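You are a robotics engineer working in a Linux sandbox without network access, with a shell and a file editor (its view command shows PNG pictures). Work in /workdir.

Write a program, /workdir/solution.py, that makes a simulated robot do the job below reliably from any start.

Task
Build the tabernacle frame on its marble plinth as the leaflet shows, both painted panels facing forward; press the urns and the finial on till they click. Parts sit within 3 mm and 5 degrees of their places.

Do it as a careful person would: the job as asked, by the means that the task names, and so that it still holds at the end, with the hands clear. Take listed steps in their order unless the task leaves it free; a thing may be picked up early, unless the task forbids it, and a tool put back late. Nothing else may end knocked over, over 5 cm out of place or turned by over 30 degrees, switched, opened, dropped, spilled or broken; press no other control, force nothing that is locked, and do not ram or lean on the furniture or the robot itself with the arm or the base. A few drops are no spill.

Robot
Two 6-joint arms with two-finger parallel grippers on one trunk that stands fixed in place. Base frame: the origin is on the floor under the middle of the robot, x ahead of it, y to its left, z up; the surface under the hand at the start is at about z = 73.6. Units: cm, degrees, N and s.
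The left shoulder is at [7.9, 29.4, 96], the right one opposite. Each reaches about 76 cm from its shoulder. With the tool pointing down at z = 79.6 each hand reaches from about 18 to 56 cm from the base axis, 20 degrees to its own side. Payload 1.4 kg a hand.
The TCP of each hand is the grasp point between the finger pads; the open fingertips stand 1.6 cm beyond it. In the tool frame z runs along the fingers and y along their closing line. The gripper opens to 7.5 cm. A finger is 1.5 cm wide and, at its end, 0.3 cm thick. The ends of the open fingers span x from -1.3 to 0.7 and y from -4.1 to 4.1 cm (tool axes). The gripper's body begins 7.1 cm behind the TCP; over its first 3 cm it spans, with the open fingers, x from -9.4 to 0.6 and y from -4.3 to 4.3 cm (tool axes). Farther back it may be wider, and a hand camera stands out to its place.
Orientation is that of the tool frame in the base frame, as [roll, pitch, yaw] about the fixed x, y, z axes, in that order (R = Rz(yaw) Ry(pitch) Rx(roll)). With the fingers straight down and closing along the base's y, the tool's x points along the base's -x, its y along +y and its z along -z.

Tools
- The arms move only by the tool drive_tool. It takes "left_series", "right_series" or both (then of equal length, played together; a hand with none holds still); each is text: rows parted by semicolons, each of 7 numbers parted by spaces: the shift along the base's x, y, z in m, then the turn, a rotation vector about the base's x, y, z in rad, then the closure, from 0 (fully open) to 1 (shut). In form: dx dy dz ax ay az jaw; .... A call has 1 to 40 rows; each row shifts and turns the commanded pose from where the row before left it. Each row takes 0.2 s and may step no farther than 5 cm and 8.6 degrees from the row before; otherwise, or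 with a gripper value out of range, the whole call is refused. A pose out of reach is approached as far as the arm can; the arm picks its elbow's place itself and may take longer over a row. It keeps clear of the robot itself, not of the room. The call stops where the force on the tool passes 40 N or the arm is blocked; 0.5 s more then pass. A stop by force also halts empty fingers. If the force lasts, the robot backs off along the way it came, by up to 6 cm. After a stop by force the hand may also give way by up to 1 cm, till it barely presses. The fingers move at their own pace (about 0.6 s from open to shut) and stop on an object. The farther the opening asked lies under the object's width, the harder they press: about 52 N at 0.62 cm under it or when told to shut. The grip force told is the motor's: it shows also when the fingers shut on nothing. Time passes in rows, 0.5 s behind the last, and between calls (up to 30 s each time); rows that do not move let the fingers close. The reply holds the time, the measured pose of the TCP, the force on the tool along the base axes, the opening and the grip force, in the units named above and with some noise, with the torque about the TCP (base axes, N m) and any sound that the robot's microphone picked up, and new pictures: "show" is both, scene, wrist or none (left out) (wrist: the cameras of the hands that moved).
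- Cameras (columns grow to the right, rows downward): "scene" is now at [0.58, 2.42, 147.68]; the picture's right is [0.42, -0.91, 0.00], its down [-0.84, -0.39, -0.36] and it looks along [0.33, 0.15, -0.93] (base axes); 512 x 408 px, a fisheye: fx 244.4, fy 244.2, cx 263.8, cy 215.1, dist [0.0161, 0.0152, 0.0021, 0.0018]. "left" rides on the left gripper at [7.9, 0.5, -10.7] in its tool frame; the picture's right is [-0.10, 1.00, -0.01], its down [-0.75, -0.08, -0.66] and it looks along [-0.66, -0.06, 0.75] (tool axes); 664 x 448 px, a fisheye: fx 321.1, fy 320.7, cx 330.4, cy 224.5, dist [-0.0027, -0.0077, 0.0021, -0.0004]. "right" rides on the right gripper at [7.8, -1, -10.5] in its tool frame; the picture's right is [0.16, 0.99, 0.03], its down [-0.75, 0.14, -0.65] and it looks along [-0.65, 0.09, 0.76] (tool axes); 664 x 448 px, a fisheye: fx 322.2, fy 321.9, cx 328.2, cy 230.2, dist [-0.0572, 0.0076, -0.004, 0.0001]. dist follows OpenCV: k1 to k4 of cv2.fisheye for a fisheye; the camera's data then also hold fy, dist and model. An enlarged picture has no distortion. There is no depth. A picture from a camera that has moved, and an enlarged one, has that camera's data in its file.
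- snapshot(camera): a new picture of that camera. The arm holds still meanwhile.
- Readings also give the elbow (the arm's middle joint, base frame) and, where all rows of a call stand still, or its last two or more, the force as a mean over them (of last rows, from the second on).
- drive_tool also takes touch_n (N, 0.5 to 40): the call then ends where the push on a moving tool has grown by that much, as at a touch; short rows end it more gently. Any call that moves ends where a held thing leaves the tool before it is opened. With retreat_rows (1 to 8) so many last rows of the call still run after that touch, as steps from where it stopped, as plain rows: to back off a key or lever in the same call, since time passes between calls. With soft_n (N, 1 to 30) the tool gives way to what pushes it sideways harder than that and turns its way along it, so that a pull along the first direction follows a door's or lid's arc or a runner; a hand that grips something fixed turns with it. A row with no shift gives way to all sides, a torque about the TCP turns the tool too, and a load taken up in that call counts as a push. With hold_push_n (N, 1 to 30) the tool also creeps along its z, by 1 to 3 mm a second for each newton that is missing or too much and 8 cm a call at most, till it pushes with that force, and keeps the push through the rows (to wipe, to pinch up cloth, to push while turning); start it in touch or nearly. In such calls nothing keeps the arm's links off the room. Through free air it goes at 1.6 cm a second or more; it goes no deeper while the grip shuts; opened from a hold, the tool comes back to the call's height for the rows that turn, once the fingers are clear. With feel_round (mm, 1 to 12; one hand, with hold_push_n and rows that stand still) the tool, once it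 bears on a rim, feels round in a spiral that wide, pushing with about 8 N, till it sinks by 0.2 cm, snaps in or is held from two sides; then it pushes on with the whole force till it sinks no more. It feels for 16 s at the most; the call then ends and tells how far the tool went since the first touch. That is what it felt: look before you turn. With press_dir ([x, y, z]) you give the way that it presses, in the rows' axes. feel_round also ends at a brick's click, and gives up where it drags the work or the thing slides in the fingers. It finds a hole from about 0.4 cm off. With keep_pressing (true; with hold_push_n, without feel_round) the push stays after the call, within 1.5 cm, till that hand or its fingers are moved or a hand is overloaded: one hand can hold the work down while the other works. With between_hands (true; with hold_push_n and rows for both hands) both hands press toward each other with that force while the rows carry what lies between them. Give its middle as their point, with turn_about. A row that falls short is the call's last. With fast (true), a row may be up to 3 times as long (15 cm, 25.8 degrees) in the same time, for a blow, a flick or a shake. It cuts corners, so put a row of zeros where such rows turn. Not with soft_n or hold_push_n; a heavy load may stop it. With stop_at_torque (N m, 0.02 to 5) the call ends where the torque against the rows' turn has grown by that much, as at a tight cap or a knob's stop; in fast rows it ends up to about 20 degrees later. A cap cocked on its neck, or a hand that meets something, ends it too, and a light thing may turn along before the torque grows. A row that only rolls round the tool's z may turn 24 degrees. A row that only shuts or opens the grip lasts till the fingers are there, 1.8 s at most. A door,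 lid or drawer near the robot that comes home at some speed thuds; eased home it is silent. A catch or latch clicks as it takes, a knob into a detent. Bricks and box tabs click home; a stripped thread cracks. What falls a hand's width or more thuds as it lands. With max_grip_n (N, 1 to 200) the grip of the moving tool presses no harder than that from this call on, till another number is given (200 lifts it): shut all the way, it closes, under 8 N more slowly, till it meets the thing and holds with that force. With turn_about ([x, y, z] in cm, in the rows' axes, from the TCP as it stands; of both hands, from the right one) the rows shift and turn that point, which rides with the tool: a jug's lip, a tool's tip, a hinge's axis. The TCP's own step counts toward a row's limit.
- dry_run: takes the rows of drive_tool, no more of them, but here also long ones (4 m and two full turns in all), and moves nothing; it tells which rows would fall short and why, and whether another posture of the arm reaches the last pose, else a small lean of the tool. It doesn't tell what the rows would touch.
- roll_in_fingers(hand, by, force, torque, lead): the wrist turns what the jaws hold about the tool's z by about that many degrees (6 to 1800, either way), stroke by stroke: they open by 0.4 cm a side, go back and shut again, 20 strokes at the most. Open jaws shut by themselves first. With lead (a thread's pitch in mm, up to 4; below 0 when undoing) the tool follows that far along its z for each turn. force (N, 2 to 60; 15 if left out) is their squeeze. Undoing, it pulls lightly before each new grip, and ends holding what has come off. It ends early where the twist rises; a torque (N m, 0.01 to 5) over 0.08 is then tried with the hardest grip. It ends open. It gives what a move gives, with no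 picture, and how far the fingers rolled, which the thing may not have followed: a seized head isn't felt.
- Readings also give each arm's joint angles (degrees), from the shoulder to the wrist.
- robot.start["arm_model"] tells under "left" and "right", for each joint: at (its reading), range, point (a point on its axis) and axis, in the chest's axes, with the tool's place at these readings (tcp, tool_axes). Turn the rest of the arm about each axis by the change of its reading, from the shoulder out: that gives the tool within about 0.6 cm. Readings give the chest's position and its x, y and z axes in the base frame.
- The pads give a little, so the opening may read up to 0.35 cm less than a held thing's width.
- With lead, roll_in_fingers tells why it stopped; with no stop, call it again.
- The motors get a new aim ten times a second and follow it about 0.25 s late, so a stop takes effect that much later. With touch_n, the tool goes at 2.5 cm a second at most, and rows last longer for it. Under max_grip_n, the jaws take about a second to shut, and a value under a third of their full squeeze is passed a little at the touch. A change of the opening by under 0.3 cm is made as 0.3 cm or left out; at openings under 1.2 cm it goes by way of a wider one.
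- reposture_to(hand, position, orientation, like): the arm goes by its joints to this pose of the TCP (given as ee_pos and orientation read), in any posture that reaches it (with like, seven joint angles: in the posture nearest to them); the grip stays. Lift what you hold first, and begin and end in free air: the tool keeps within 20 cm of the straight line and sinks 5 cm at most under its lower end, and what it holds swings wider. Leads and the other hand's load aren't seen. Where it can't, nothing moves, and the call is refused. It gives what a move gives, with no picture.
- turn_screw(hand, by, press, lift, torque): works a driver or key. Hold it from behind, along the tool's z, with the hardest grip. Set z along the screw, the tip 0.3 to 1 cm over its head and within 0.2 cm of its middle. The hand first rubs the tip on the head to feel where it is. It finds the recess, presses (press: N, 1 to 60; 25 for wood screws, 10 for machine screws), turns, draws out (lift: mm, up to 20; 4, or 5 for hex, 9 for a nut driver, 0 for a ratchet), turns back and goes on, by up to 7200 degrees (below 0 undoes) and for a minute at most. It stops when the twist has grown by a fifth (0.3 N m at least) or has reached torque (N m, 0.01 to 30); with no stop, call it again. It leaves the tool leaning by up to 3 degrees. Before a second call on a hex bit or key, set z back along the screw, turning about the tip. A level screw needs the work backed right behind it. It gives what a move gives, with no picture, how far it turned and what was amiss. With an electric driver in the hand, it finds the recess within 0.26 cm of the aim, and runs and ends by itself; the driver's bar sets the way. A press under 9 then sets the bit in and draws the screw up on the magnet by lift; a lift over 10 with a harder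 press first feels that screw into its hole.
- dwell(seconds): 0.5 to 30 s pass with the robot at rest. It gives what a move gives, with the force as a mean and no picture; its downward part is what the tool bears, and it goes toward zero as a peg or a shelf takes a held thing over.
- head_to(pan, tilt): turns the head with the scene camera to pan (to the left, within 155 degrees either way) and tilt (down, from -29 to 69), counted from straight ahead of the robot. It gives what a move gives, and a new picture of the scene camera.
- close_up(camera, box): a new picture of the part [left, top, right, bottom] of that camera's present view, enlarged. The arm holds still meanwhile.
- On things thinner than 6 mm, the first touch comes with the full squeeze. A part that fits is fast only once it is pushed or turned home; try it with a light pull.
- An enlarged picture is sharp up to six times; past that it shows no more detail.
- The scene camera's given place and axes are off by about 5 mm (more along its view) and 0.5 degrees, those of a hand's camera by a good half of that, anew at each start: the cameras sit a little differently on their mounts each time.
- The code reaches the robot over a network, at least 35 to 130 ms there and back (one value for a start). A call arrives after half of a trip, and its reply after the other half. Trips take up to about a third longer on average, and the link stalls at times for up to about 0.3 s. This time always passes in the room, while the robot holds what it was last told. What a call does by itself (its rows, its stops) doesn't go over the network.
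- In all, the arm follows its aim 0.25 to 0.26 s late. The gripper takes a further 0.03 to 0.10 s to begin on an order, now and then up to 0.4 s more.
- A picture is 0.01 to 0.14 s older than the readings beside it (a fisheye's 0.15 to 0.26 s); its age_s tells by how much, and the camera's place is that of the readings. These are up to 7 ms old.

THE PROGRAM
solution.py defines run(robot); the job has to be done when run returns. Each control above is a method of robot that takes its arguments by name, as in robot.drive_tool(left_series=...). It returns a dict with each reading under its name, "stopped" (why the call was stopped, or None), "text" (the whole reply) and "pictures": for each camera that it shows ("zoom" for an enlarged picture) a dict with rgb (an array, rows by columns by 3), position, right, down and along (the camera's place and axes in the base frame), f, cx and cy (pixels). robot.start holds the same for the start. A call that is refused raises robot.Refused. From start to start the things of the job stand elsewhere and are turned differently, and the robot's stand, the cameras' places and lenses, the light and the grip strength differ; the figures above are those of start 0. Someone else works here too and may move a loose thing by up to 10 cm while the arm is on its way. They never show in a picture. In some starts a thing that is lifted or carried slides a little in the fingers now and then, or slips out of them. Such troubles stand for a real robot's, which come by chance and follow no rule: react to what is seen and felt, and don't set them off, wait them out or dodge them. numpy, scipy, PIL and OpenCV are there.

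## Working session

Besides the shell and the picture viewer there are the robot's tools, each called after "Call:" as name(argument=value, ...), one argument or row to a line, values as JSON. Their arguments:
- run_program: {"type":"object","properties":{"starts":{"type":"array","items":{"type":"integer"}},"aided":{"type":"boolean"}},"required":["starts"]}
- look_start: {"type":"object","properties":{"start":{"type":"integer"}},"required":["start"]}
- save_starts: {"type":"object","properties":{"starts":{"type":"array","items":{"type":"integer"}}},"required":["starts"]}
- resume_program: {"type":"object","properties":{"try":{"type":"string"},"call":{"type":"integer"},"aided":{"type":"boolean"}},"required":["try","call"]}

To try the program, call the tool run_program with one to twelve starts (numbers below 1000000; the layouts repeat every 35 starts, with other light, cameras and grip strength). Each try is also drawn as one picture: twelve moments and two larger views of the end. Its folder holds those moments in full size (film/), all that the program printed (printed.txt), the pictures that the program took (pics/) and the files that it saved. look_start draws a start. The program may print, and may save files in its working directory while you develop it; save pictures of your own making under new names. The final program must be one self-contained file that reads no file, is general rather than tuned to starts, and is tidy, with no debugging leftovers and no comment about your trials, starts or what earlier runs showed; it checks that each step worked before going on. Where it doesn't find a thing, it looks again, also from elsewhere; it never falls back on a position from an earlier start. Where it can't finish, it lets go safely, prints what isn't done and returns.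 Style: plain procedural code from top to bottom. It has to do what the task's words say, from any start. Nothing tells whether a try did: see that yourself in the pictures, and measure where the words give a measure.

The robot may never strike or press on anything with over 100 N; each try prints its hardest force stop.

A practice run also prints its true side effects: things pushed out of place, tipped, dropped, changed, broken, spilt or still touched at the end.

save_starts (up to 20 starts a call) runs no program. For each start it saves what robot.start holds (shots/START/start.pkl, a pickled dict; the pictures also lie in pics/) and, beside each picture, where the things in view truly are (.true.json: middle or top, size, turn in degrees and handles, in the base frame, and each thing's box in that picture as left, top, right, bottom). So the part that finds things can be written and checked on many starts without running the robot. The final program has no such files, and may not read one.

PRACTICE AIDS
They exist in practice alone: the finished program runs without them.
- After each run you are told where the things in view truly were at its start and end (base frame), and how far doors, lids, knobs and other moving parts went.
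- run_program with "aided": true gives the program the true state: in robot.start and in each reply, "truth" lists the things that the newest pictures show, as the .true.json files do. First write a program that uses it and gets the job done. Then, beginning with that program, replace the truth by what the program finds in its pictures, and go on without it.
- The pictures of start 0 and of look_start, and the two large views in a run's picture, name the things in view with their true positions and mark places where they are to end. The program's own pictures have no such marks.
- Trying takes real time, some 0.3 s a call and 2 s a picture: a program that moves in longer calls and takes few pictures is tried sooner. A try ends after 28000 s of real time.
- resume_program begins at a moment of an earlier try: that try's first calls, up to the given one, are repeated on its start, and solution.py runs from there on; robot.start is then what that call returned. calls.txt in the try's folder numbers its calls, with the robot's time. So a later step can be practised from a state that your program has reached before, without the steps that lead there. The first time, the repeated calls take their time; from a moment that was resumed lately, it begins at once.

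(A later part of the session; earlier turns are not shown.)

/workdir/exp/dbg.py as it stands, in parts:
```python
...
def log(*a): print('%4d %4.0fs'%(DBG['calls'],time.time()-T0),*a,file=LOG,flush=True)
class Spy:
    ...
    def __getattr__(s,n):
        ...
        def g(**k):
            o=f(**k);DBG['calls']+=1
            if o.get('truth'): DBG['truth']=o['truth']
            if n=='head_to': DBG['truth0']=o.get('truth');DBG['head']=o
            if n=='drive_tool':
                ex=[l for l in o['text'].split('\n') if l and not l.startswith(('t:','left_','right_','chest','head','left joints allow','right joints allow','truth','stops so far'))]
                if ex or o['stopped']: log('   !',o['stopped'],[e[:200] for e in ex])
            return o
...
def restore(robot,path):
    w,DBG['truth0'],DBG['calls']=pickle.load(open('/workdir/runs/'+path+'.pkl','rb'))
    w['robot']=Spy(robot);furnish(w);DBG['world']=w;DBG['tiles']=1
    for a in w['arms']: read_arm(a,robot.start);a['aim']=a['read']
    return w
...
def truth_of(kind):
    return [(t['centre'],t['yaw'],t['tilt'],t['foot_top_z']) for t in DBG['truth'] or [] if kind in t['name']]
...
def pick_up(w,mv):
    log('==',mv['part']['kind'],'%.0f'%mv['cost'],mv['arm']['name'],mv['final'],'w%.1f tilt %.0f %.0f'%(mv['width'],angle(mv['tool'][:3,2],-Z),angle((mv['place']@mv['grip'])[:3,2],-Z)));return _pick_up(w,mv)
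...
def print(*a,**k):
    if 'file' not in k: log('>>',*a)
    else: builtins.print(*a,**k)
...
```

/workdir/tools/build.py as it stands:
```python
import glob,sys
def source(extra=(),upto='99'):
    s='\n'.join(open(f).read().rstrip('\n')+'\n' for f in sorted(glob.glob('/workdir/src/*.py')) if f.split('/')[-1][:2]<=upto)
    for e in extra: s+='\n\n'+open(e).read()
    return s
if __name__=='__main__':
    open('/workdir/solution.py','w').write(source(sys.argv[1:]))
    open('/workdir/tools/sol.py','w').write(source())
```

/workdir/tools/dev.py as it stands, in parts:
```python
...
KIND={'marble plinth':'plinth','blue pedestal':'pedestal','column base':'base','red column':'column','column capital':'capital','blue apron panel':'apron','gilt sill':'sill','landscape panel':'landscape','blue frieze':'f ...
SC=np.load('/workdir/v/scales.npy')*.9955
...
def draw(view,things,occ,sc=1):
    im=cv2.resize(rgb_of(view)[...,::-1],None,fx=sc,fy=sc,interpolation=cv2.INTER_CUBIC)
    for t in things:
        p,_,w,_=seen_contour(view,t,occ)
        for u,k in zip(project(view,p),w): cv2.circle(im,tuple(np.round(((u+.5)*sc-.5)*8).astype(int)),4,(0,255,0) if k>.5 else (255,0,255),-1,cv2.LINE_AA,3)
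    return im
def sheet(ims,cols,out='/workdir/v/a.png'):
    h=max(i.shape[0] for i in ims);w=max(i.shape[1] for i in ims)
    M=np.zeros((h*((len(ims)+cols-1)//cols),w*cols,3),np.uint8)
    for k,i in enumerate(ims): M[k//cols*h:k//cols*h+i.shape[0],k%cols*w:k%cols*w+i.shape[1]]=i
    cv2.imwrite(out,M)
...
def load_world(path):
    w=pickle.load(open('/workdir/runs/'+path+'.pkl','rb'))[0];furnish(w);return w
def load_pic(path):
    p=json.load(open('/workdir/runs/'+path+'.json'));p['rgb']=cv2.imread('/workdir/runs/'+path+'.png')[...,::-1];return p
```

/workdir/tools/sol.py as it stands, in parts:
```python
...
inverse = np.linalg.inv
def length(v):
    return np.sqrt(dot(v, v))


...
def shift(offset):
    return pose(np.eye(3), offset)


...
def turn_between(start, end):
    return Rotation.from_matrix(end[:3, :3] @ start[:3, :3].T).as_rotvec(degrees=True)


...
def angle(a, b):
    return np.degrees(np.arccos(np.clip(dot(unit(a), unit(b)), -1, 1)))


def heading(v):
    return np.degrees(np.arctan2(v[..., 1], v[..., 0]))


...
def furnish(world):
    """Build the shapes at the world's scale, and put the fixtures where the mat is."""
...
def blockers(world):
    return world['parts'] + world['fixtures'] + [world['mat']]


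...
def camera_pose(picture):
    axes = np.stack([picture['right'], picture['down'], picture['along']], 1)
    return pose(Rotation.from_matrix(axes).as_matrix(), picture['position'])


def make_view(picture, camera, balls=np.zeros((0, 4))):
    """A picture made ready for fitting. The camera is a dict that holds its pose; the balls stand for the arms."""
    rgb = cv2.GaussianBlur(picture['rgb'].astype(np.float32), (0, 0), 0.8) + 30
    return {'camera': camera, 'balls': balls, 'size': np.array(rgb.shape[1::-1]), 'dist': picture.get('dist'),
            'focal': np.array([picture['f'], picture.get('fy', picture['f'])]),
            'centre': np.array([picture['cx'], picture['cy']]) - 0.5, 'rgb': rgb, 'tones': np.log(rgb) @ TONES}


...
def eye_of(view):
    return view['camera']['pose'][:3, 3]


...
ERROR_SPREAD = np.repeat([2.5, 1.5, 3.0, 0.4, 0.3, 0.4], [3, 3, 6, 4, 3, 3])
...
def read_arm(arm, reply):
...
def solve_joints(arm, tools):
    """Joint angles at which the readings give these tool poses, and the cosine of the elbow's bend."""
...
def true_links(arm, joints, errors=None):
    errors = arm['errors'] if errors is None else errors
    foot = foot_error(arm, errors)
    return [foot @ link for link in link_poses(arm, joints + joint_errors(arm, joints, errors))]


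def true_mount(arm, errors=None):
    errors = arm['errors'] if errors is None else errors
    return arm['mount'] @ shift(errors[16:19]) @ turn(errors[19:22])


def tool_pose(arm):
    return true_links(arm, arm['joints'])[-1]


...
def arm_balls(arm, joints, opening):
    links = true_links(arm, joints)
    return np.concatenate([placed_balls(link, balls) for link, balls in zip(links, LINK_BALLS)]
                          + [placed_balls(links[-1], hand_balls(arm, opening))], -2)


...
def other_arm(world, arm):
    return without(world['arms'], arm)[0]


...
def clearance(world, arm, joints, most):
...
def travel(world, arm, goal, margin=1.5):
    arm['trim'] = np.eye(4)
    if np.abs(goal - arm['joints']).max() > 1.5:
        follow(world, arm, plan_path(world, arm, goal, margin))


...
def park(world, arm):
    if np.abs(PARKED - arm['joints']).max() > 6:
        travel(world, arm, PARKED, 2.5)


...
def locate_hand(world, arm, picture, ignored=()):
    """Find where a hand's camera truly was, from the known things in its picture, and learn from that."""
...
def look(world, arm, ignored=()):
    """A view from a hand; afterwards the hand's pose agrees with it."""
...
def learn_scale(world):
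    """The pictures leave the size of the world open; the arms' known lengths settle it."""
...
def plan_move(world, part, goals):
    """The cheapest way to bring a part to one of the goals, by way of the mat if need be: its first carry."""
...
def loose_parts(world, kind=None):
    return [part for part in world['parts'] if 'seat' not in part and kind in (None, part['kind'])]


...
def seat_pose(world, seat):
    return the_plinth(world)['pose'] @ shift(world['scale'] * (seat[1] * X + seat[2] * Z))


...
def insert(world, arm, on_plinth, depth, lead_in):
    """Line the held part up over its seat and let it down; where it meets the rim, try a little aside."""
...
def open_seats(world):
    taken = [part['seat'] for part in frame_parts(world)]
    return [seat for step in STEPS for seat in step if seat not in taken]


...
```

View /workdir/v/a.png

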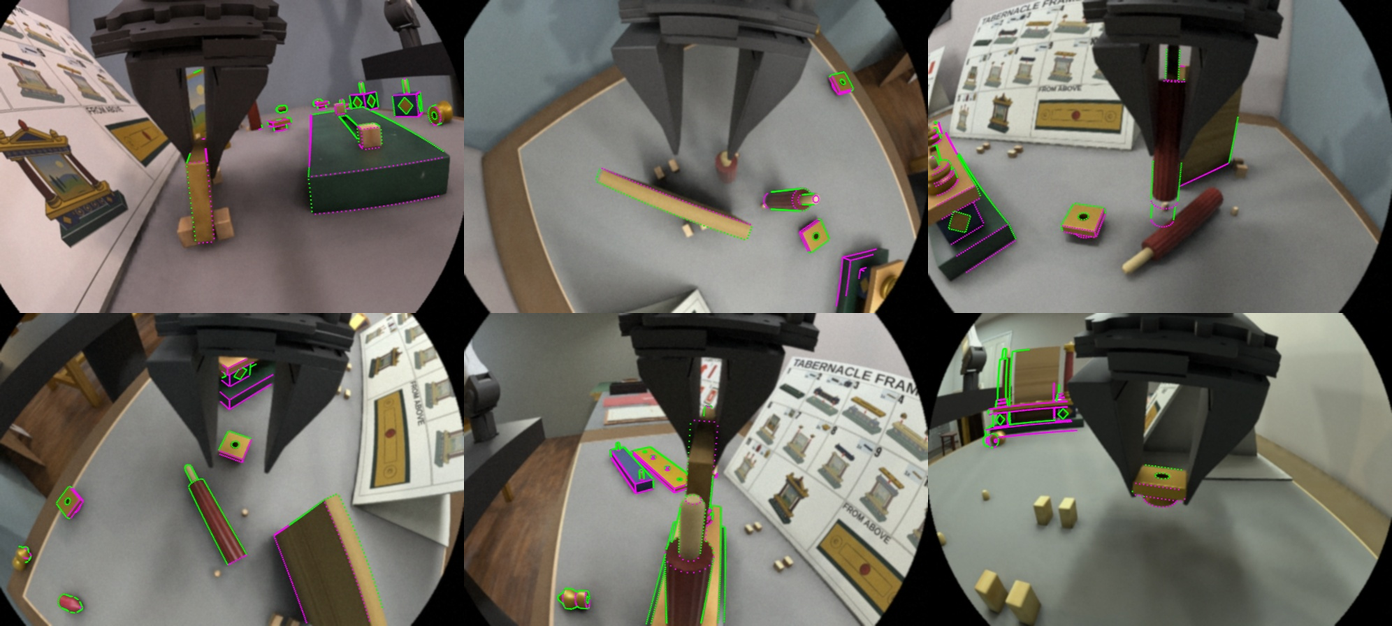

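```bash
cd /workdir
cat >> tools/dev.py <<'E'
def pic_at(run,call):
    calls=[l.split() for l in open(f'/workdir/runs/{run}/calls.txt')]
    ids=[int(c[0]) for c in calls if c[3] in('snapshot','close_up','head_to')]
    files=sorted((f for f in glob.glob(f'/workdir/runs/{run}/pics/*.png') if '/000_' not in f),key=lambda f:int(f.split('/')[-1].split('_')[0]))
    return load_pic(files[ids.index(call)-len(ids)][len('/workdir/runs/'):-4])
E
python - <<'E'
import sys; sys.path.insert(0,'/workdir/tools')
from dev import *
ims=[]
w=load_world('025_start0/w0354');a=w['arms'][1];a['width']=4.4
p=pic_at('025_start0',357);print(p.keys())
q=solve_joints(a,camera_pose(p)@inverse(a['mount']))[0];a['trim']=np.eye(4);E=true_links(a,q)[-1]@true_mount(a);print(q,len(a['sightings']))
v=make_view(p,dict(pose=E,grey=a['grey']),arm_balls(a,q,4.4));ims.append(draw(v,blockers(w)[:-3]+[w['mat']],blockers(w))[::-1,::-1])
v=locate_hand(w,a,p);print(v['matched'],eye_of(v)-E[:3,3]);ims.append(draw(v,blockers(w)[:-3]+[w['mat']],blockers(w))[::-1,::-1])
sheet(ims,2)
import glob
for f in sorted(glob.glob('runs/025_start0/w*.pkl')):
    w=load_world(f[5:-4]);pl=[p for p in w['parts'] if p['kind']=='plinth'][0];print(f[-9:],pl['pose'][:3,3],heading(pl['pose'][:3,0]).round(2))
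E
```

```text
dict_keys(['position', 'right', 'down', 'along', 'f', 'cx', 'cy', 'fy', 'dist', 'model', 'age_s', 'rgb'])
[  8.07  61.18  51.62  47.8   63.56 -57.41] 43
0.679531677053878 [-0.9  -0.3  -0.14]
w0041.pkl [36.55 19.22 75.88] 17.04
w0069.pkl [36.54 19.23 75.88] -163.19
w0094.pkl [36.47 19.17 75.88] -162.89
w0119.pkl [36.58 19.23 75.88] -163.17
w0154.pkl [36.61 19.16 75.88] -162.93
w0177.pkl [36.57 19.15 75.88] -162.82
w0199.pkl [36.59 19.16 75.88] -162.95
w0223.pkl [36.65 19.19 75.88] -162.98
w0271.pkl [36.73 19.21 75.88] -163.2
w0291.pkl [36.73 19.21 75.88] -163.2
w0329.pkl [36.7  19.16 75.88] -163.2
w0354.pkl [36.69 19.06 75.88] -162.26
w0373.pkl [36.75 19.06 75.88] -162.59
```

View /workdir/v/a.png

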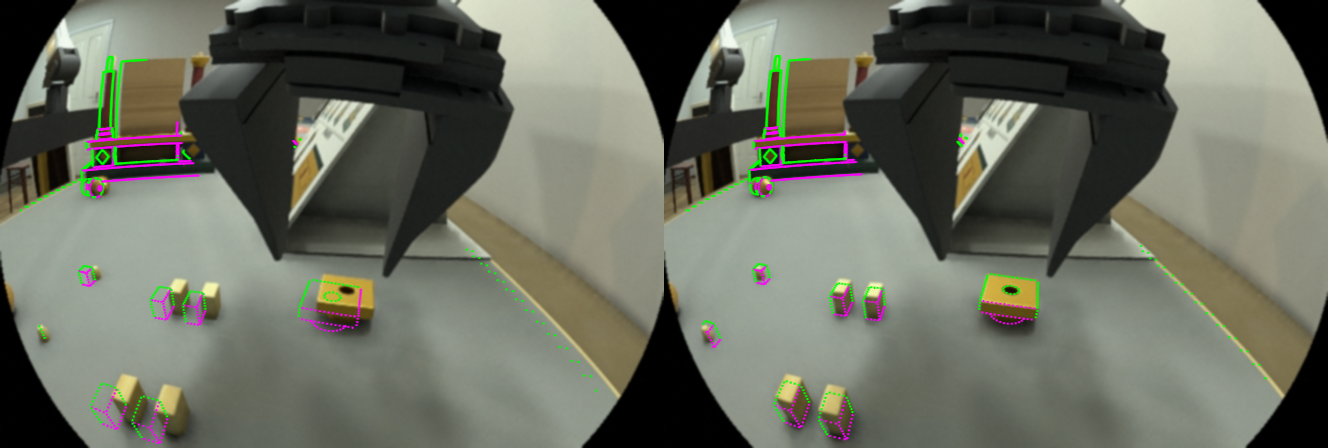

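```bash
cd /workdir && python - <<'E'
import sys; sys.path.insert(0,'/workdir/tools')
from dev import *
import glob
wl=load_world('025_start0/w0373');S=wl['arms'][1]['sightings']
for f in ['w0041','w0119','w0199','w0271','w0291','w0354','w0373']:
    w=load_world('025_start0/'+f);a=w['arms'][1];a['trim']=np.eye(4)
    print(f,len(a['sightings']),' '.join('%d'%(10*length((s['pose']-true_links(a,s['joints'])[-1]@true_mount(a))[:3,3])+.5) for s in S))
for s in S[-9:]: 
    E=true_links(a,s['joints'])[-1]@true_mount(a);print(s['joints'].round(),(s['pose']-E)[:3,3],turn_between(E,s['pose']),np.sqrt(np.diag(inverse(s['weight'].T@s['weight'])))*[1,1,1,57,57,57])
E
awk '$1>=271 && $1<=345' runs/025_start0/log.txt | grep -v "held\|hov" | cut -c1-110 | head -50
```

```text
w0041 7 1 1 1 0 1 1 1 3 1 1 1 2 2 2 2 1 2 2 2 1 1 1 2 2 4 1 2 2 1 2 1 1 1 2 2 2 2 2 2 4 6 3 2 9 6
w0119 16 1 1 1 1 1 1 1 2 1 1 0 1 1 1 1 1 1 1 2 1 0 1 3 2 4 1 1 1 2 2 2 2 2 2 3 2 2 2 2 3 5 3 2 9 6
w0199 23 1 1 1 1 2 1 1 2 0 1 0 1 1 1 1 1 1 1 1 0 0 0 3 2 4 2 2 2 2 2 3 2 3 3 3 3 3 3 1 3 5 3 2 9 6
w0271 38 1 1 1 2 1 1 1 2 0 1 0 1 1 1 1 1 1 1 2 1 0 0 2 2 3 1 1 1 1 1 1 1 1 2 2 2 2 2 2 3 5 3 2 10 5
w0291 43 2 1 1 2 1 1 2 2 1 2 0 1 1 1 1 1 2 1 2 1 0 1 2 2 3 1 1 1 1 1 1 1 1 2 2 2 2 2 1 3 4 2 1 10 6
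w0354 43 2 1 1 2 1 1 2 2 1 2 0 1 1 1 1 1 2 1 2 1 0 1 2 2 3 1 1 1 1 1 1 1 1 2 2 2 2 2 1 3 4 2 1 10 6
w0373 45 2 1 1 2 1 1 2 2 1 2 0 1 1 1 1 1 1 1 2 1 1 1 2 2 3 1 1 1 1 1 1 1 1 2 2 2 2 2 1 2 4 2 1 9 5
[  76.   46.   62.   59.  110. -104.] [ 0.17  0.04 -0.02] [-0.06  0.27 -0.05] [0.22 0.09 0.09 0.19 0.46 0.12]
[  77.   45.   61.   62.  110. -102.] [ 0.15  0.03 -0.05] [-0.16  0.17 -0.04] [0.22 0.09 0.1  0.19 0.44 0.11]
[  8.  -5. 151. -30.  86.  51.] [-0.04  0.08  0.12] [ 0.12 -0.12  0.01] [0.13 0.19 0.17 0.21 0.44 0.45]
[ 3. 41. 66. 66. 80. 99.] [ 0.09  0.02 -0.22] [-0.18 -0.    0.5 ] [0.08 0.2  0.11 0.43 0.16 0.25]
[  4.  41.  69.  64.  80. 103.] [ 0.2  -0.25 -0.23] [-0.13  0.1   0.18] [0.13 0.18 0.11 0.41 0.23 0.22]
[42. 34. 80. 68. 83. 45.] [ 0.21 -0.05  0.07] [-0.05 -0.2  -0.06] [0.06 0.07 0.06 0.11 0.13 0.1 ]
[42. 34. 79. 69. 84. 45.] [0.07 0.07 0.09] [-0.03 -0.17  0.24] [0.06 0.07 0.06 0.11 0.13 0.1 ]
[  8.  61.  52.  48.  64. -57.] [-0.88 -0.27 -0.08] [-0.17  0.32 -0.34] [0.12 0.13 0.13 0.22 0.19 0.18]
[ 68.  58.  16.  83. 111.  50.] [-0.1  -0.52 -0.1 ] [0.06 0.37 0.21] [0.09 0.06 0.12 0.12 0.16 0.13]
 271  522s   look right [  77.   45.   61.   62.  110. -102.] m0.81 d0.17 a0.25
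 271  522s    seen [0.6  0.52 0.03 0.06] [ 0.05  0.02 -0.  ] [ 0.14 -0.06 -0.  ]
 271  522s dump landscape
 274  531s   look right [  8.  -5. 151. -30.  86.  51.] m0.80 d0.16 a0.18
 274  532s == landscape 14 right False w1.0 tilt 10 10
 276  535s   look right [ 3. 41. 66. 66. 80. 99.] m0.66 d0.35 a0.57
 283  541s   look right [  4.  41.  69.  64.  80. 103.] m0.87 d0.48 a0.29
 285  546s   look right [42. 34. 80. 68. 83. 45.] m0.84 d0.25 a0.21
 291  553s   look right [42. 34. 79. 69. 84. 45.] m0.84 d0.14 a0.31
 291  553s dump landscape
 292  556s == landscape 7 left True w1.0 tilt 0 0
 294  559s   look left [48. 38. 69. 69. 89. 46.] m0.85 d0.26 a0.30
 302  565s   look left [48. 38. 72. 67. 88. 46.] m0.81 d0.21 a0.13
 304  570s   look left [16. 19. 87. 70. 88. 30.] m0.84 d0.23 a0.29
 307  575s   look left [15. 19. 94. 64. 88. 30.] m0.86 d0.20 a0.31
 309  579s   look left [16. 19. 94. 64. 88. 30.] m0.86 d0.21 a0.29
 311  583s   look left [16. 20. 93. 64. 89. 30.] m0.85 d0.21 a0.32
 313  586s   look left [15. 19. 94. 64. 89. 30.] m0.86 d0.24 a0.35
 314  591s     low 0.00 [0.17 0.1  0.78] [ 0.1 -0.4  0.4] [ 2. -0.  6.]
 317  597s   look left [15. 20. 93. 64. 89. 29.] m0.85 d0.23 a0.34
 319  601s   look left [15. 20. 93. 64. 88. 30.] m0.83 d0.20 a0.30
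 320  606s     low 0.00 [0.36 0.04 0.78] [-0.  -0.3  0.1] [ 3. -1.  6.]
 323  612s   look left [16. 19. 94. 64. 88. 30.] m0.84 d0.19 a0.29
 324  617s     low 0.00 [-0.17 -0.08  0.1 ] [ 0.1 -0.1 -0.1] [ 0. -0.  0.]
 325  620s     low -0.40 [-0.12 -0.1   0.03] [ 0.1 -0.1 -0.1] [-0.  0.  3.]
 329  626s   look left [16. 19. 88. 71. 88. 30.] m0.82 d0.18 a0.17
 329  626s    seen [0.89 0.7  0.72 0.69] [-0.   -0.06  0.01] [ 0.16 -0.   -0.03]
 329  626s dump capital
 329  627s == capital 12 left True w3.0 tilt 40 40
 331  629s   look left [ 52.  60.  60.  21. 106.  20.] m0.96 d0.51 a0.36
 339  635s   look left [ 51.  68.  45.  27. 105.  18.] m0.95 d0.48 a0.11
 341  640s   look left [ 20.   2. 105.  36. 111.  28.] m0.89 d0.20 a0.23
 344  644s   look left [ 20.   1. 111.  32. 112.  29.] m0.90 d0.09 a0.15
```

```bash
cd /workdir && python - <<'E'
import sys; sys.path.insert(0,'/workdir/tools')
from dev import *
for run,f,s0 in (('025_start0','w0373',0),('025_start5','w0554',5)):
    w=load_world(run+'/'+f);print(run,'scale',w['scale'],'true',SC[s0])
    def show():
        for a in w['arms']:
            a['trim']=np.eye(4)
            print('  ',''.join('%d'%min(9,10*length((s['pose']-true_links(a,s['joints'])[-1]@true_mount(a))[:3,3])+.5) for s in a['sightings']),a['errors'].round(1))
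    show();learn_scale(w);print(w['scale']);show()
    w0=pickle.load(open(glob.glob(f'runs/{run}/w004*.pkl')[0],'rb'));T=w0[1];w0=w0[0];furnish(w0)
    A=[];B=[]
    for t in T:
        if t['name'] in KIND and not t['tilt']:
            c=np.array(t['centre'][:2]+[t['foot_top_z'][0]]);p=min((p for p in w0['parts'] if p['kind']==KIND[t['name']]),key=lambda p:length(p['pose'][:3,3]-c));A.append(p['pose'][:3,3]);B.append(c)
    A=np.array(A);B=np.array(B);a=(A-A.mean(0))@[1,1j,0];b=(B-B.mean(0))@[1,1j,0];k=(a.conj()@b)/(a.conj()@a);print('similarity',abs(k),np.degrees(np.angle(k)),'res',np.abs(b-k*a).round(2))
E
```

```text
025_start0 scale 1.0023197176447585 true 0.9955
   121111822111111111001112112411232211001011012222222222225521111 [ 0.4  0.5  1.1 -0.2 -0.7 -0.1  0.6  0.3 -0.1  2.9  1.4  3.   0.4 -0.3  0.7 -0.9  0.2  0.2 -0.5 -0.1 -0.1 -0.3]
   211211221201111111211122311111111222221242195 [ 1.2  0.2  1.1 -0.2 -1.  -0.  -0.1  0.5  0.5  4.1 -0.5 -3.2  0.3 -0.2  0.5  0.2 -0.1 -0.2  0.1 -0.3  0.   0. ]
1.0005547616105
   121111823111111111001122112411232211001121012212222222214421111 [ 0.4  0.4  1.2 -0.2 -0.7 -0.1  0.6  0.2 -0.   2.9  1.4  3.   0.4 -0.2  0.7 -0.9  0.2  0.3 -0.4 -0.1 -0.1 -0.3]
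   211211220201111111211122311111111222222242196 [ 1.2  0.2  1.2 -0.1 -1.1 -0.  -0.1  0.3  0.6  4.1 -0.5 -3.2  0.4 -0.2  0.5  0.2 -0.1 -0.2  0.1 -0.3  0.   0. ]
similarity 0.9939312937575969 0.080968058698457 res [0.05 0.03 0.02 0.03 0.05 0.03 0.02 0.03 0.03 0.04 0.02 0.06 0.06 0.1  0.07]
025_start5 scale 0.9818631719082521 true 0.9809600575202833
   1111211111111111010111111110111111111122111113111101110111114410112211111121110011001111012212121341121221121110 [-0.3 -0.1 -0.4 -0.  -0.9 -0.1  0.4 -0.4  0.6 -0.9  0.8 -0.9  0.6 -0.2  0.8 -1.  -0.1  0.  -0.1  0.  -0.1  0. ]
   2111011112200010112202221223 [ 0.2  0.  -0.2 -0.1 -0.8 -0.1 -0.5 -0.3  1.   0.4 -0.6 -0.8  0.3 -0.1  0.7  0.8 -0.3 -0.1 -0.6  0.3 -0.   0.1]
0.9825230569564536
   1111212111111111010111111110111111111122110113211111110111104411112211111121110011001111012212121341121221121110 [-0.3 -0.1 -0.4 -0.  -0.9 -0.1  0.4 -0.3  0.5 -0.8  0.8 -0.9  0.6 -0.3  0.8 -1.  -0.1  0.  -0.1  0.  -0.1  0. ]
   2111011112200010112202221223 [ 0.2  0.  -0.2 -0.1 -0.8 -0.1 -0.4 -0.3  1.1  0.4 -0.6 -0.8  0.3 -0.1  0.7  0.8 -0.3 -0.1 -0.6  0.3 -0.   0.1]
similarity 0.9996574264016546 0.37351002252417137 res [0.01 0.03 0.04 0.04 0.03 0.02 0.09 0.03 0.05 0.07 0.   0.05 0.06 0.07 0.07]
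```

```bash
cd /workdir && cat > exp/e4.py <<'E'
def run(robot):
    w=restore(robot,'025_start0/w0041');a=w['arms'][1];robot=w['robot']
    import copy
    for q in ([8,50,62,48,64,-57],[8,58,50,48,64,-57],[30,30,90,50,90,0],[68,58,16,83,111,50],[60,30,80,60,100,50],[50,55,30,60,90,0],[8,58,50,48,64,-57]):
        q=np.array(q,float);log('goal',q,clearance(w,a,q[None],5))
        try: travel(w,a,q)
        except Setback as e: log(e);continue
        for k in range(3):
            r=a['read'];S,Er=list(a['sightings']),a['errors']
            v=look(w,a);a['sightings'],a['errors']=S,Er;a['trim']=np.eye(4)
            log('     moved',(a['read']-r)[:3,3],'res',(v['camera']['pose']-tool_pose(a)@true_mount(a))[:3,3])
            o=robot.dwell(seconds=.6);read_arm(a,o)
        log('  joints',o['right_joint angles'],a['joints'].round(1))
E
python tools/build.py exp/dbg.py exp/e4.py
```

```text
(no output)
```

Call:
resume_program(
  try="025_start0",
  call=41,
  aided=true,
)

```text
start 0: the program ran to its end; ended at 191 s after 49 calls; force stops 0; side effects: the hand isn't clear of tb picture; picture: runs/026_start0/film.png
truly, at the start (base frame, cm): marble plinth middle [37.2, 19.0, 76.1], turned 17.0 degrees; blue pedestal middle [36.3, -14.7, 77.0], turned -38.0 degrees; column base middle [51.8, 9.6, 75.8], turned -116.0 degrees; red column middle [45.8, -11.0, 80.3], turned -20.0 degrees; column capital middle [49.5, -16.8, 75.3], turned -115.0 degrees; blue pedestal middle [43.3, 0.5, 77.0], turned 35.0 degrees; column base middle [28.8, -33.0, 75.8], turned 147.0 degrees; red column middle [45.3, -21.8, 80.3], turned -34.0 degrees; column capital middle [61.7, -15.8, 75.3], turned 75.0 degrees; blue apron panel middle [55.4, 13.1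, 76.3], turned 85.0 degrees; gilt sill middle [35.6, 45.9, 75.1], turned -86.0 degrees; landscape panel middle [53.0, -19.7, 81.0], turned 85.0 degrees; blue frieze middle [42.5, 41.0, 76.6], turned 83.0 degrees; gilt cornice middle [52.0, 41.6, 75.4], turned 81.0 degrees; gilt pediment middle [62.9, 46.2, 76.8], turned 127.0 degrees; gilt urn middle [34.7, 5.4, 75.7], turned 156.0 degrees
truly, at the end (base frame, cm): marble plinth middle [37.2, 19.0, 76.1], turned 17.0 degrees; blue pedestal middle [36.3, -14.7, 77.0], turned -38.0 degrees; column base middle [51.8, 9.6, 75.8], turned -116.0 degrees; red column middle [45.8, -11.0, 80.3], turned -20.0 degrees; column capital middle [49.5, -16.8, 75.3], turned -115.0 degrees; blue pedestal middle [43.3, 0.5, 77.0], turned 35.0 degrees; column base middle [28.8, -33.0, 75.8], turned 147.0 degrees; red column middle [45.3, -21.8, 80.3], turned -34.0 degrees; column capital middle [61.7, -15.8, 75.3], turned 75.0 degrees; blue apron panel middle [55.4, 13.1, 76.3], turned 85.0 degrees; gilt sill middle [35.6, 45.9, 75.1], turned -86.0 degrees; landscape panel middle [52.6, -19.7, 81.0], turned 85.0 degrees; blue frieze middle [42.5, 41.0, 76.6], turned 83.0 degrees; gilt cornice middle [52.0, 41.6, 75.4], turned 81.0 degrees; gilt pediment middle [62.9, 46.2, 76.8], turned 127.0 degrees; gilt urn middle [34.7, 5.4, 75.7], turned 156.0 degrees
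```

```bash
cd /workdir && cut -c1-150 runs/026_start0/log.txt
```

```text
  41   51s goal [  8.  50.  62.  48.  64. -57.] [-1.24]
  43   55s   look right [  8.  48.  63.  47.  64. -57.] m0.68 d0.23 a0.19
  43   55s      moved [-0.01 -0.02  0.01] res [-0.23  0.01 -0.03]
  45   57s   look right [  8.  48.  63.  47.  64. -57.] m0.68 d0.24 a0.19
  45   57s      moved [-0.01 -0.02  0.01] res [-0.23  0.01 -0.05]
  47   59s   look right [  8.  48.  63.  47.  64. -57.] m0.68 d0.23 a0.19
  47   59s      moved [-0.01 -0.02  0.01] res [-0.22  0.01 -0.05]
  48   60s   joints [8.1, 48.4, 0.0, 63.3, 46.9, 64.2, -56.8] [  8.1  48.5  63.2  46.8  64.3 -56.8]
  48   60s goal [  8.  58.  50.  48.  64. -57.] [1.22]
  50   61s   look right [  8.  59.  49.  49.  64. -57.] m0.44 d0.00 a0.00
  50   61s      moved [ 0.03  0.   -0.01] res [0. 0. 0.]
  52   63s   look right [  8.  59.  49.  49.  64. -57.] m0.50 d0.00 a0.00
  52   63s      moved [ 0.03  0.   -0.02] res [0. 0. 0.]
  54   64s   look right [  8.  59.  49.  49.  64. -57.] m0.48 d0.00 a0.00
  54   64s      moved [ 0.03  0.   -0.02] res [0. 0. 0.]
  55   64s   joints [8.0, 58.9, 0.0, 48.8, 49.3, 63.7, -57.2] [  8.   58.9  48.9  49.3  63.7 -57.2]
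  55   64s goal [30. 30. 90. 50. 90.  0.] [3.28]
  57   69s   look right [29. 30. 91. 49. 89. -1.] m0.88 d0.10 a0.22
  57   69s      moved [ 0.04  0.01 -0.01] res [ 0.03 -0.09 -0.02]
  59   70s   look right [29. 30. 91. 49. 89. -1.] m0.87 d0.10 a0.22
  59   70s      moved [ 0.04  0.01 -0.01] res [ 0.03 -0.09 -0.02]
  61   71s   look right [29. 30. 91. 49. 89. -1.] m0.87 d0.10 a0.22
  61   71s      moved [ 0.04  0.01 -0.01] res [ 0.03 -0.09 -0.02]
  62   72s   joints [29.5, 30.3, 0.0, 90.7, 49.2, 89.3, -0.6] [29.5 30.2 90.8 49.1 89.3 -0.5]
  62   72s goal [ 68.  58.  16.  83. 111.  50.] [5.]
  64   75s   look right [ 68.  57.  18.  82. 111.  50.] m0.87 d0.42 a0.55
  64   75s      moved [-0.   -0.04 -0.02] res [-0.34 -0.25  0.03]
  66   76s   look right [ 68.  57.  18.  82. 111.  50.] m0.87 d0.41 a0.55
  66   76s      moved [ 0.01 -0.04 -0.02] res [-0.33 -0.24  0.04]
  68   78s   look right [ 68.  57.  18.  82. 111.  50.] m0.86 d0.41 a0.55
  68   78s      moved [ 0.01 -0.04 -0.02] res [-0.33 -0.24  0.04]
  69   78s   joints [68.0, 56.9, 0.0, 18.1, 82.3, 111.0, 50.1] [ 68.   59.1  13.8  84.6 111.   50.1]
  69   78s goal [ 60.  30.  80.  60. 100.  50.] [5.]
  71   80s   look right [ 61.  31.  79.  61. 101.  51.] m0.83 d0.20 a0.19
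  71   80s      moved [ 0.02 -0.02 -0.  ] res [-0.1   0.17  0.04]
  73   82s   look right [ 61.  31.  79.  61. 101.  51.] m0.83 d0.20 a0.23
  73   82s      moved [-0.01 -0.01  0.02] res [-0.12  0.16  0.04]
  75   83s   look right [ 61.  31.  79.  61. 101.  51.] m0.83 d0.20 a0.23
  75   83s      moved [-0.01 -0.01  0.02] res [-0.12  0.16  0.03]
  76   84s   joints [60.5, 30.8, 0.0, 79.1, 60.6, 100.6, 50.6] [ 60.5  30.8  79.   60.6 100.6  50.6]
  76   84s goal [50. 55. 30. 60. 90.  0.] [5.]
  78   86s   look right [50. 55. 30. 60. 90. -0.] m0.85 d0.60 a0.70
  78   86s      moved [-0.03  0.06 -0.03] res [-0.55 -0.19  0.12]
  80   87s   look right [50. 55. 30. 60. 90. -0.] m0.37 d0.00 a0.00
  80   87s      moved [ 0.04 -0.   -0.  ] res [0. 0. 0.]
  82   89s   look right [50. 55. 30. 60. 90. -0.] m0.37 d0.00 a0.00
  82   89s      moved [ 0.04 -0.   -0.  ] res [0. 0. 0.]
  83   89s   joints [49.8, 54.7, 0.0, 30.2, 59.9, 89.6, 0.0] [49.9 54.7 30.2 59.9 89.7 -0. ]
  83   89s goal [  8.  58.  50.  48.  64. -57.] [1.22]
  85   92s   look right [  8.  58.  49.  49.  64. -57.] m0.58 d0.81 a0.64
  85   92s      moved [0.   0.02 0.01] res [-0.45  0.48 -0.48]
  87   94s   look right [  8.  58.  49.  49.  64. -57.] m0.57 d0.80 a0.69
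  87   94s      moved [0.   0.02 0.01] res [-0.44  0.47 -0.49]
  89   95s   look right [  8.  58.  49.  49.  64. -57.] m0.57 d0.81 a0.68
  89   95s      moved [0.   0.02 0.01] res [-0.44  0.48 -0.49]
  90   95s   joints [7.8, 58.2, 0.0, 48.7, 49.5, 63.9, -57.3] [  7.8  58.2  48.7  49.5  63.9 -57.3]
```

```bash
cd /workdir && cat > tools/ext.py <<'E'
from dev import *
w=load_world('025_start0/w0041');a=w['arms'][1];a['width']=7.5;new=[]
for c in (57,64,71,78):
    S=list(a['sightings']);v=locate_hand(w,a,pic_at('026_start0',c));new+=a['sightings'][len(S):];print(c,v['matched'])
wl=load_world('025_start0/w0373');w5=load_world('025_start5/w0554');w3=load_world('025_start3/w0040')
def thin(S):
    out=[]
    for s in S:
        if all(np.abs(s['joints']-o['joints']).max()>8 for o in out): out.append(s)
    return out
for a,extra in ((wl['arms'][1],new),(wl['arms'][0],[]),(w5['arms'][0],[]),(w5['arms'][1],[])):
    S=thin(a['sightings']+extra);a['trim']=np.eye(4)
    seen,joints,weights=(np.array([s[k] for s in S]) for k in('pose','joints','weight'))
    def model(x,mode):
        b=dict(a);q=joints.copy();e=x[22:]
        if mode=='len': b['links']=np.array(a['links'])+e[:4]*.5;b['tip']=a['tip']+[e[4]*.5,e[5]*.5,0]
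        if mode=='gain': q=q+(q-q.mean(0))*e*.02
        return true_links(b,q,x[:22])[-1]@true_mount(b,x[:22])
    for mode in('none','len','gain'):
        def f(x):
            M=model(x,mode);t=Rotation.from_matrix(seen[:,:3,:3]@M[:,:3,:3].transpose(0,2,1)).as_rotvec()
            return np.r_[np.einsum('nij,nj->ni',weights,np.hstack([seen[:,:3,3]-M[:,:3,3],t])).ravel(),x[:22]/ERROR_SPREAD,x[22:]]
        r=least_squares(f,np.r_[a['errors'],np.zeros(6)])
        print(mode,len(S),'chi2 %.0f'%(2*r.cost),''.join('%d'%min(9,10*d+.5) for d in length((seen-model(r.x,mode))[:,:3,3])),r.x[22:].round(1),r.x[12:16].round(1))
E
cd tools && python ext.py
```

```text
57 0.8750427880706857
64 0.8647647904213542
71 0.8264695407440866
78 0.9089548994284106
none 22 chi2 479 2112313211121222384125 [0. 0. 0. 0. 0. 0.] [ 0.6 -0.3  0.9  0.5]
len 22 chi2 456 2212323211221311373125 [-0.2  0.1 -0.2 -0.2  0.1 -0.1] [ 0.4 -0.3  0.8  0.6]
gain 22 chi2 437 2111212201121212383125 [-0.1  0.8  0.2  0.4 -0.1 -0. ] [-0.4  0.2  1.4  0.2]
none 23 chi2 273 12012172110211211122442 [0. 0. 0. 0. 0. 0.] [ 0.3 -0.4  0.6 -0.7]
len 23 chi2 247 12112182110111211021331 [-0.9  0.3  0.4  0.6  0.1  0.4] [ 0.1  0.2  0.5 -0.5]
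gain 23 chi2 236 11112162110111211111342 [-0.1  0.5  0.2  0.2 -0.3  0. ] [-0.3  0.1  0.8 -0.1]
none 47 chi2 334 11112112110210122131143112111201211221213121120 [0. 0. 0. 0. 0. 0.] [ 0.5 -0.2  0.7 -1.1]
len 47 chi2 309 11112021110111112141144112111212211211213111120 [-0.5  0.1  0.1  0.2  0.1 -0.2] [ 0.4  0.1  0.6 -1. ]
gain 47 chi2 271 11111111110110112141144112111202111210213111120 [-0.2  0.3  0.   0.1 -0.3 -0. ] [ 0.   0.2  0.8 -0.1]
none 18 chi2 105 211101111201121313 [0. 0. 0. 0. 0. 0.] [ 0.3 -0.   0.7  0.8]
len 18 chi2 98 101101110101111303 [-0.   0.1 -0.1 -0.2  0.6 -0.5] [ 0.3 -0.1  0.7  0.8]
gain 18 chi2 94 111101111201121312 [-0.1  0.1  0.   0.1 -0.2 -0. ] [0.1 0.2 0.8 0.1]
```

```bash
cd /workdir/tools && cat > t1.py <<'E'
from dev import *
ims=[]
for run,c,dump in (('026_start0',50,'w0041'),('026_start0',85,'w0041'),('026_start0',78,'w0041'),('025_start0',365,'w0354'),('025_start0',25,'w0041'),('025_start0',26,'w0041')):
    try: p=pic_at(run,c)
    except ValueError: continue
    w=load_world('025_start0/'+dump);a=w['arms'][0 if c<30 else 1];a['width']=7.5;a['trim']=np.eye(4)
    q=solve_joints(a,camera_pose(p)@inverse(a['mount']))[0];E=true_links(a,q)[-1]@true_mount(a)
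    a['sightings']=a['sightings'][:2]
    ig=[x for x in w['parts'] if x['kind']==('landscape' if run[:3]=='026' else 'capital') and 'seat' not in x]
    v=locate_hand(w,a,p,ig);print(c,q.round(),v['matched'],eye_of(v)-E[:3,3],turn_between(E,v['camera']['pose']));ims.append(draw(v,blockers(w)[:-3]+[w['mat']],blockers(w))[::-1,::-1])
sheet(ims[1:],2)
E
python t1.py
```

```text
50 [  8.  59.  49.  49.  64. -57.] 0.7230841560883875 [-0.86 -0.28 -0.2 ] [-0.13  0.83 -0.32]
85 [  8.  58.  49.  49.  64. -57.] 0.6349109259117668 [-0.78 -0.68  0.09] [-0.38  1.44 -0.81]
78 [50. 55. 30. 60. 90. -0.] 0.9160688299420462 [-0.7  -0.23 -0.09] [-0.05  0.62 -0.36]
365 [ 11.  73.  33.  57.  63. -58.] 0.5906847300987187 [-0.09 -0.12 -1.  ] [0.28 1.15 1.05]
25 [-82.  46. 106.  80.  33. -52.] 0.8822395266311529 [ 0.09 -0.02  0.24] [ 0.24  0.25 -0.18]
```

View /workdir/v/a.png

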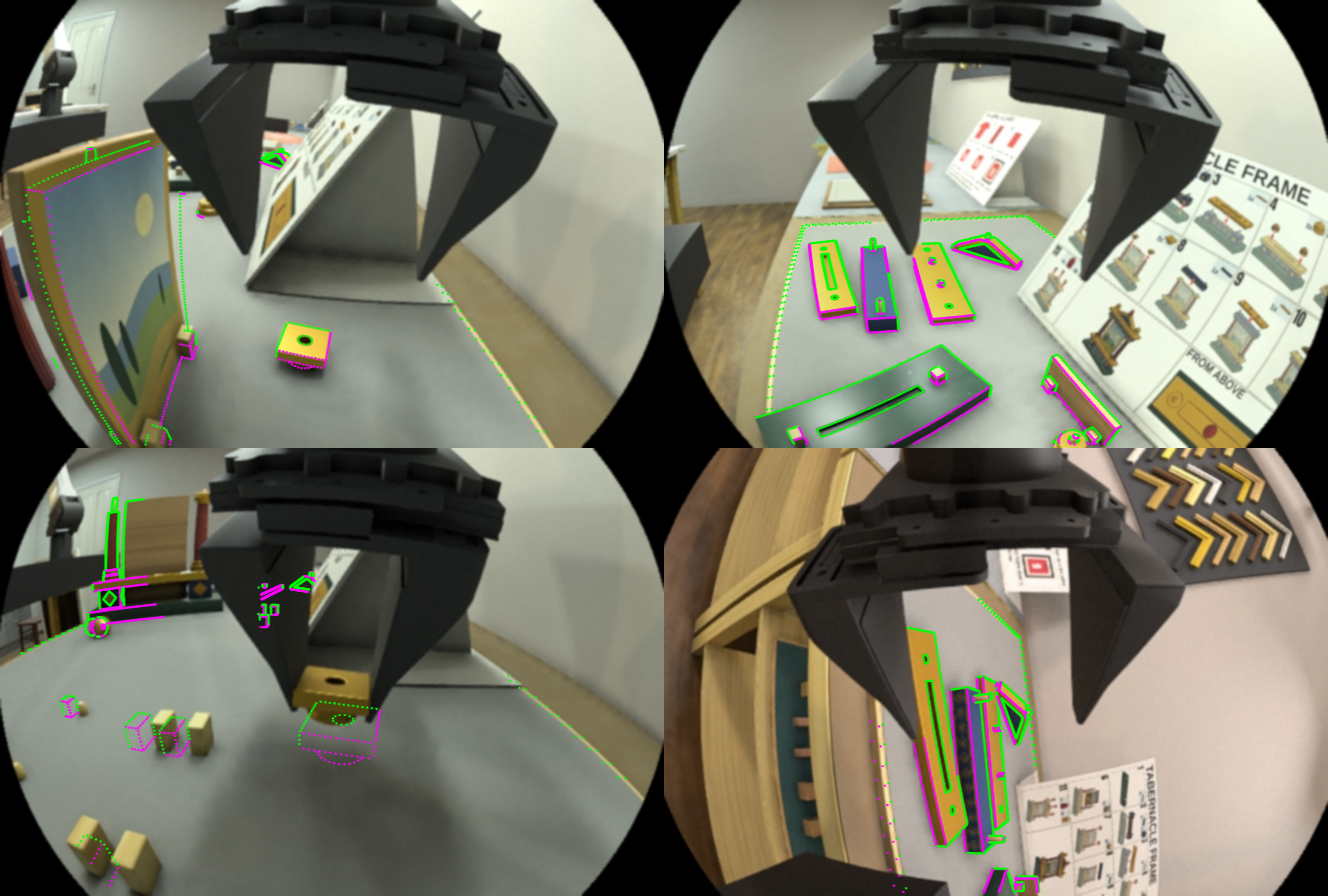

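```bash
cd /workdir && cat >> exp/dbg.py <<'E'
_drive=drive
def drive(w,arm,readings,touching=False,**o):
    a0=arm['aim']
    try: return _drive(w,arm,readings,touching,**o)
    finally: log('      d',arm['name'][0],'T' if touching else 'F',len(readings),(readings[-1]-a0)[:3,3],'miss',(arm['read']-readings[-1])[:3,3],'%.1f'%length(turn_between(readings[-1],arm['read'])),arm['force'].round(),arm['joints'].round(),DBG.get('text',''))
E
sed -i "s/^                if ex or o\['stopped'\]: log/                DBG['text']=[l[:150] for l in o['text'].split('\\\\n') if 'joints allow' in l] if DBG.get('verbose') else ''\n&/" exp/dbg.py
cat > exp/e4.py <<'E'
def run(robot):
    w=restore(robot,'025_start0/w0354');DBG['verbose']=1
    seat=open_seats(w)[0];goal=shift(1.1*Z)@seat_pose(w,seat);p=loose_parts(w,'capital')[0]
    mv=plan_move(w,p,[goal]);park(w,other_arm(w,mv['arm']));pick_up(w,mv);log(truth_of('capital'))
E
python tools/build.py exp/dbg.py exp/e4.py
```

```text
(no output)
```

Call:
resume_program(
  try="025_start0",
  call=354,
  aided=true,
)

```text
start 0: the program ran to its end; ended at 794 s after 11 calls; force stops 0; side effects: tb capital2 is still touched; picture: runs/027_start0/film.png
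truly, at the start (base frame, cm): marble plinth middle [37.2, 19.0, 76.1], turned 17.0 degrees; blue pedestal middle [36.3, -14.7, 77.0], turned -38.0 degrees; column base middle [51.8, 9.6, 75.8], turned -116.0 degrees; red column middle [45.8, -11.0, 80.3], turned -20.0 degrees; column capital middle [49.5, -16.8, 75.3], turned -115.0 degrees; blue pedestal middle [43.3, 0.5, 77.0], turned 35.0 degrees; column base middle [28.8, -33.0, 75.8], turned 147.0 degrees; red column middle [45.3, -21.8, 80.3], turned -34.0 degrees; column capital middle [61.7, -15.8, 75.3], turned 75.0 degrees; blue apron panel middle [55.4, 13.1, 76.3], turned 85.0 degrees; gilt sill middle [35.6, 45.9, 75.1], turned -86.0 degrees; landscape panel middle [53.0, -19.7, 81.0], turned 85.0 degrees; blue frieze middle [42.5, 41.0, 76.6], turned 83.0 degrees; gilt cornice middle [52.0, 41.6, 75.4], turned 81.0 degrees; gilt pediment middle [62.9, 46.2, 76.8], turned 127.0 degrees; gilt urn middle [34.7, 5.4, 75.7], turned 156.0 degrees
truly, at the end (base frame, cm): marble plinth middle [37.2, 19.0, 76.1], turned 17.0 degrees; blue pedestal middle [30.1, 16.8, 79.0], turned 17.0 degrees; column base middle [44.4, 21.1, 81.9], turned -98.0 degrees; red column middle [44.5, 21.1, 88.1], turned 155.0 degrees; column capital middle [44.5, 21.1, 92.2], turned -72.0 degrees; blue pedestal middle [44.4, 21.1, 79.0], turned 17.0 degrees; column base middle [30.2, 16.7, 81.9], turned 111.0 degrees; red column middle [30.2, 16.8, 88.1], turned 49.0 degrees; column capital middle [60.5, -15.6, 76.9], turned 75.0 degrees; blue apron panel middle [37.3, 19.0, 77.7], turned -163.0 degrees; gilt sill middle [37.3, 18.9, 80.1], turned -163.0 degrees; landscape panel middle [37.3, 18.9, 86.4], turned -163.0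 degrees; blue frieze middle [42.5, 41.0, 76.6], turned 83.0 degrees; gilt cornice middle [52.0, 41.6, 75.4], turned 81.0 degrees; gilt pediment middle [62.9, 46.2, 76.8], turned 127.0 degrees; gilt urn middle [34.8, 5.7, 75.7], turned 82.0 degrees
```

```bash
cd /workdir && cut -c1-330 runs/027_start0/log.txt
```

```text
 355  509s       d l F 18 [-13.63   4.13  37.34] miss [ 0.21 -0.11  0.42] 0.6 [ 1.  1. -1.] [ 17. -34.  74.  50.  92.   0.] ["left joints allow a turn about the tool's z of: [110.0, -110.0]"]
 355  509s == capital 10 right True w3.0 tilt 30 30
 356  512s       d r F 28 [ 33.37   5.64 -55.12] miss [ 0.   -0.13  0.58] 1.0 [1. 0. 1.] [  8.  61.  51.  48.  64. -58.] ["right joints allow a turn about the tool's z of: [180.0, -60.0]"]
 357  513s   look right [  8.  61.  51.  48.  64. -58.] m0.69 d0.93 a0.51
 358  514s       d r F 9 [ 1.53  2.68 -4.21] miss [ 0.18 -0.23  0.2 ] 0.3 [-3. -1.  1.] [ 10.  74.  35.  52.  63. -58.] ["right joints allow a turn about the tool's z of: [10.0, -50.0]"]
 359  515s       d r F 4 [-0.18  0.23 -0.2 ] miss [ 0.15 -0.13  0.17] 0.1 [-2. -1.  2.] [ 10.  75.  34.  52.  63. -59.] ["right joints allow a turn about the tool's z of: [10.0, -50.0]"]
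 360  516s       d r F 4 [-0.15  0.13 -0.17] miss [ 0.15 -0.11  0.16] 0.2 [ 5. -0.  2.] [ 10.  74.  35.  52.  63. -58.] ["right joints allow a turn about the tool's z of: [10.0, -60.0]"]
 361  517s       d r F 4 [-0.15  0.11 -0.16] miss [ 0.08 -0.14  0.12] 0.4 [ 7. -1.  3.] [ 10.  73.  37.  51.  63. -58.] ["right joints allow a turn about the tool's z of: [10.0, -60.0]"]
 362  518s       d r F 4 [-0.08  0.14 -0.12] miss [ 0.06 -0.05  0.1 ] 0.4 [ 7. -1.  2.] [ 10.  73.  37.  51.  63. -58.] ["right joints allow a turn about the tool's z of: [10.0, -60.0]"]
 363  519s       d r F 3 [0. 0. 0.] miss [-0.06  0.09  0.  ] 0.1 [-1. -1.  2.] [ 10.  73.  37.  51.  63. -58.] ["right joints allow a turn about the tool's z of: [10.0, -60.0]"]
 364  521s       d r F 7 [-0.04 -0.04  3.5 ] miss [-0.81  0.17 -1.79] 2.2 [-1. -1. -2.] [ 11.  73.  33.  57.  63. -58.] ["right joints allow a turn about the tool's z of: [10.0, -60.0]"]
 365  522s   look right [ 11.  73.  34.  57.  63. -58.] m0.34 d0.00 a0.00
 365  522s   held capital m0.94 [-0.67 -0.01  0.18] [ 0.01 -2.09 -0.06] w 2.91
 365  522s [([44.5, 21.1, 92.2], -72.0, 0, [91.4, 93.0]), ([60.5, -15.6, 76.9], 75.0, 2, [76.1, 77.8])]
```

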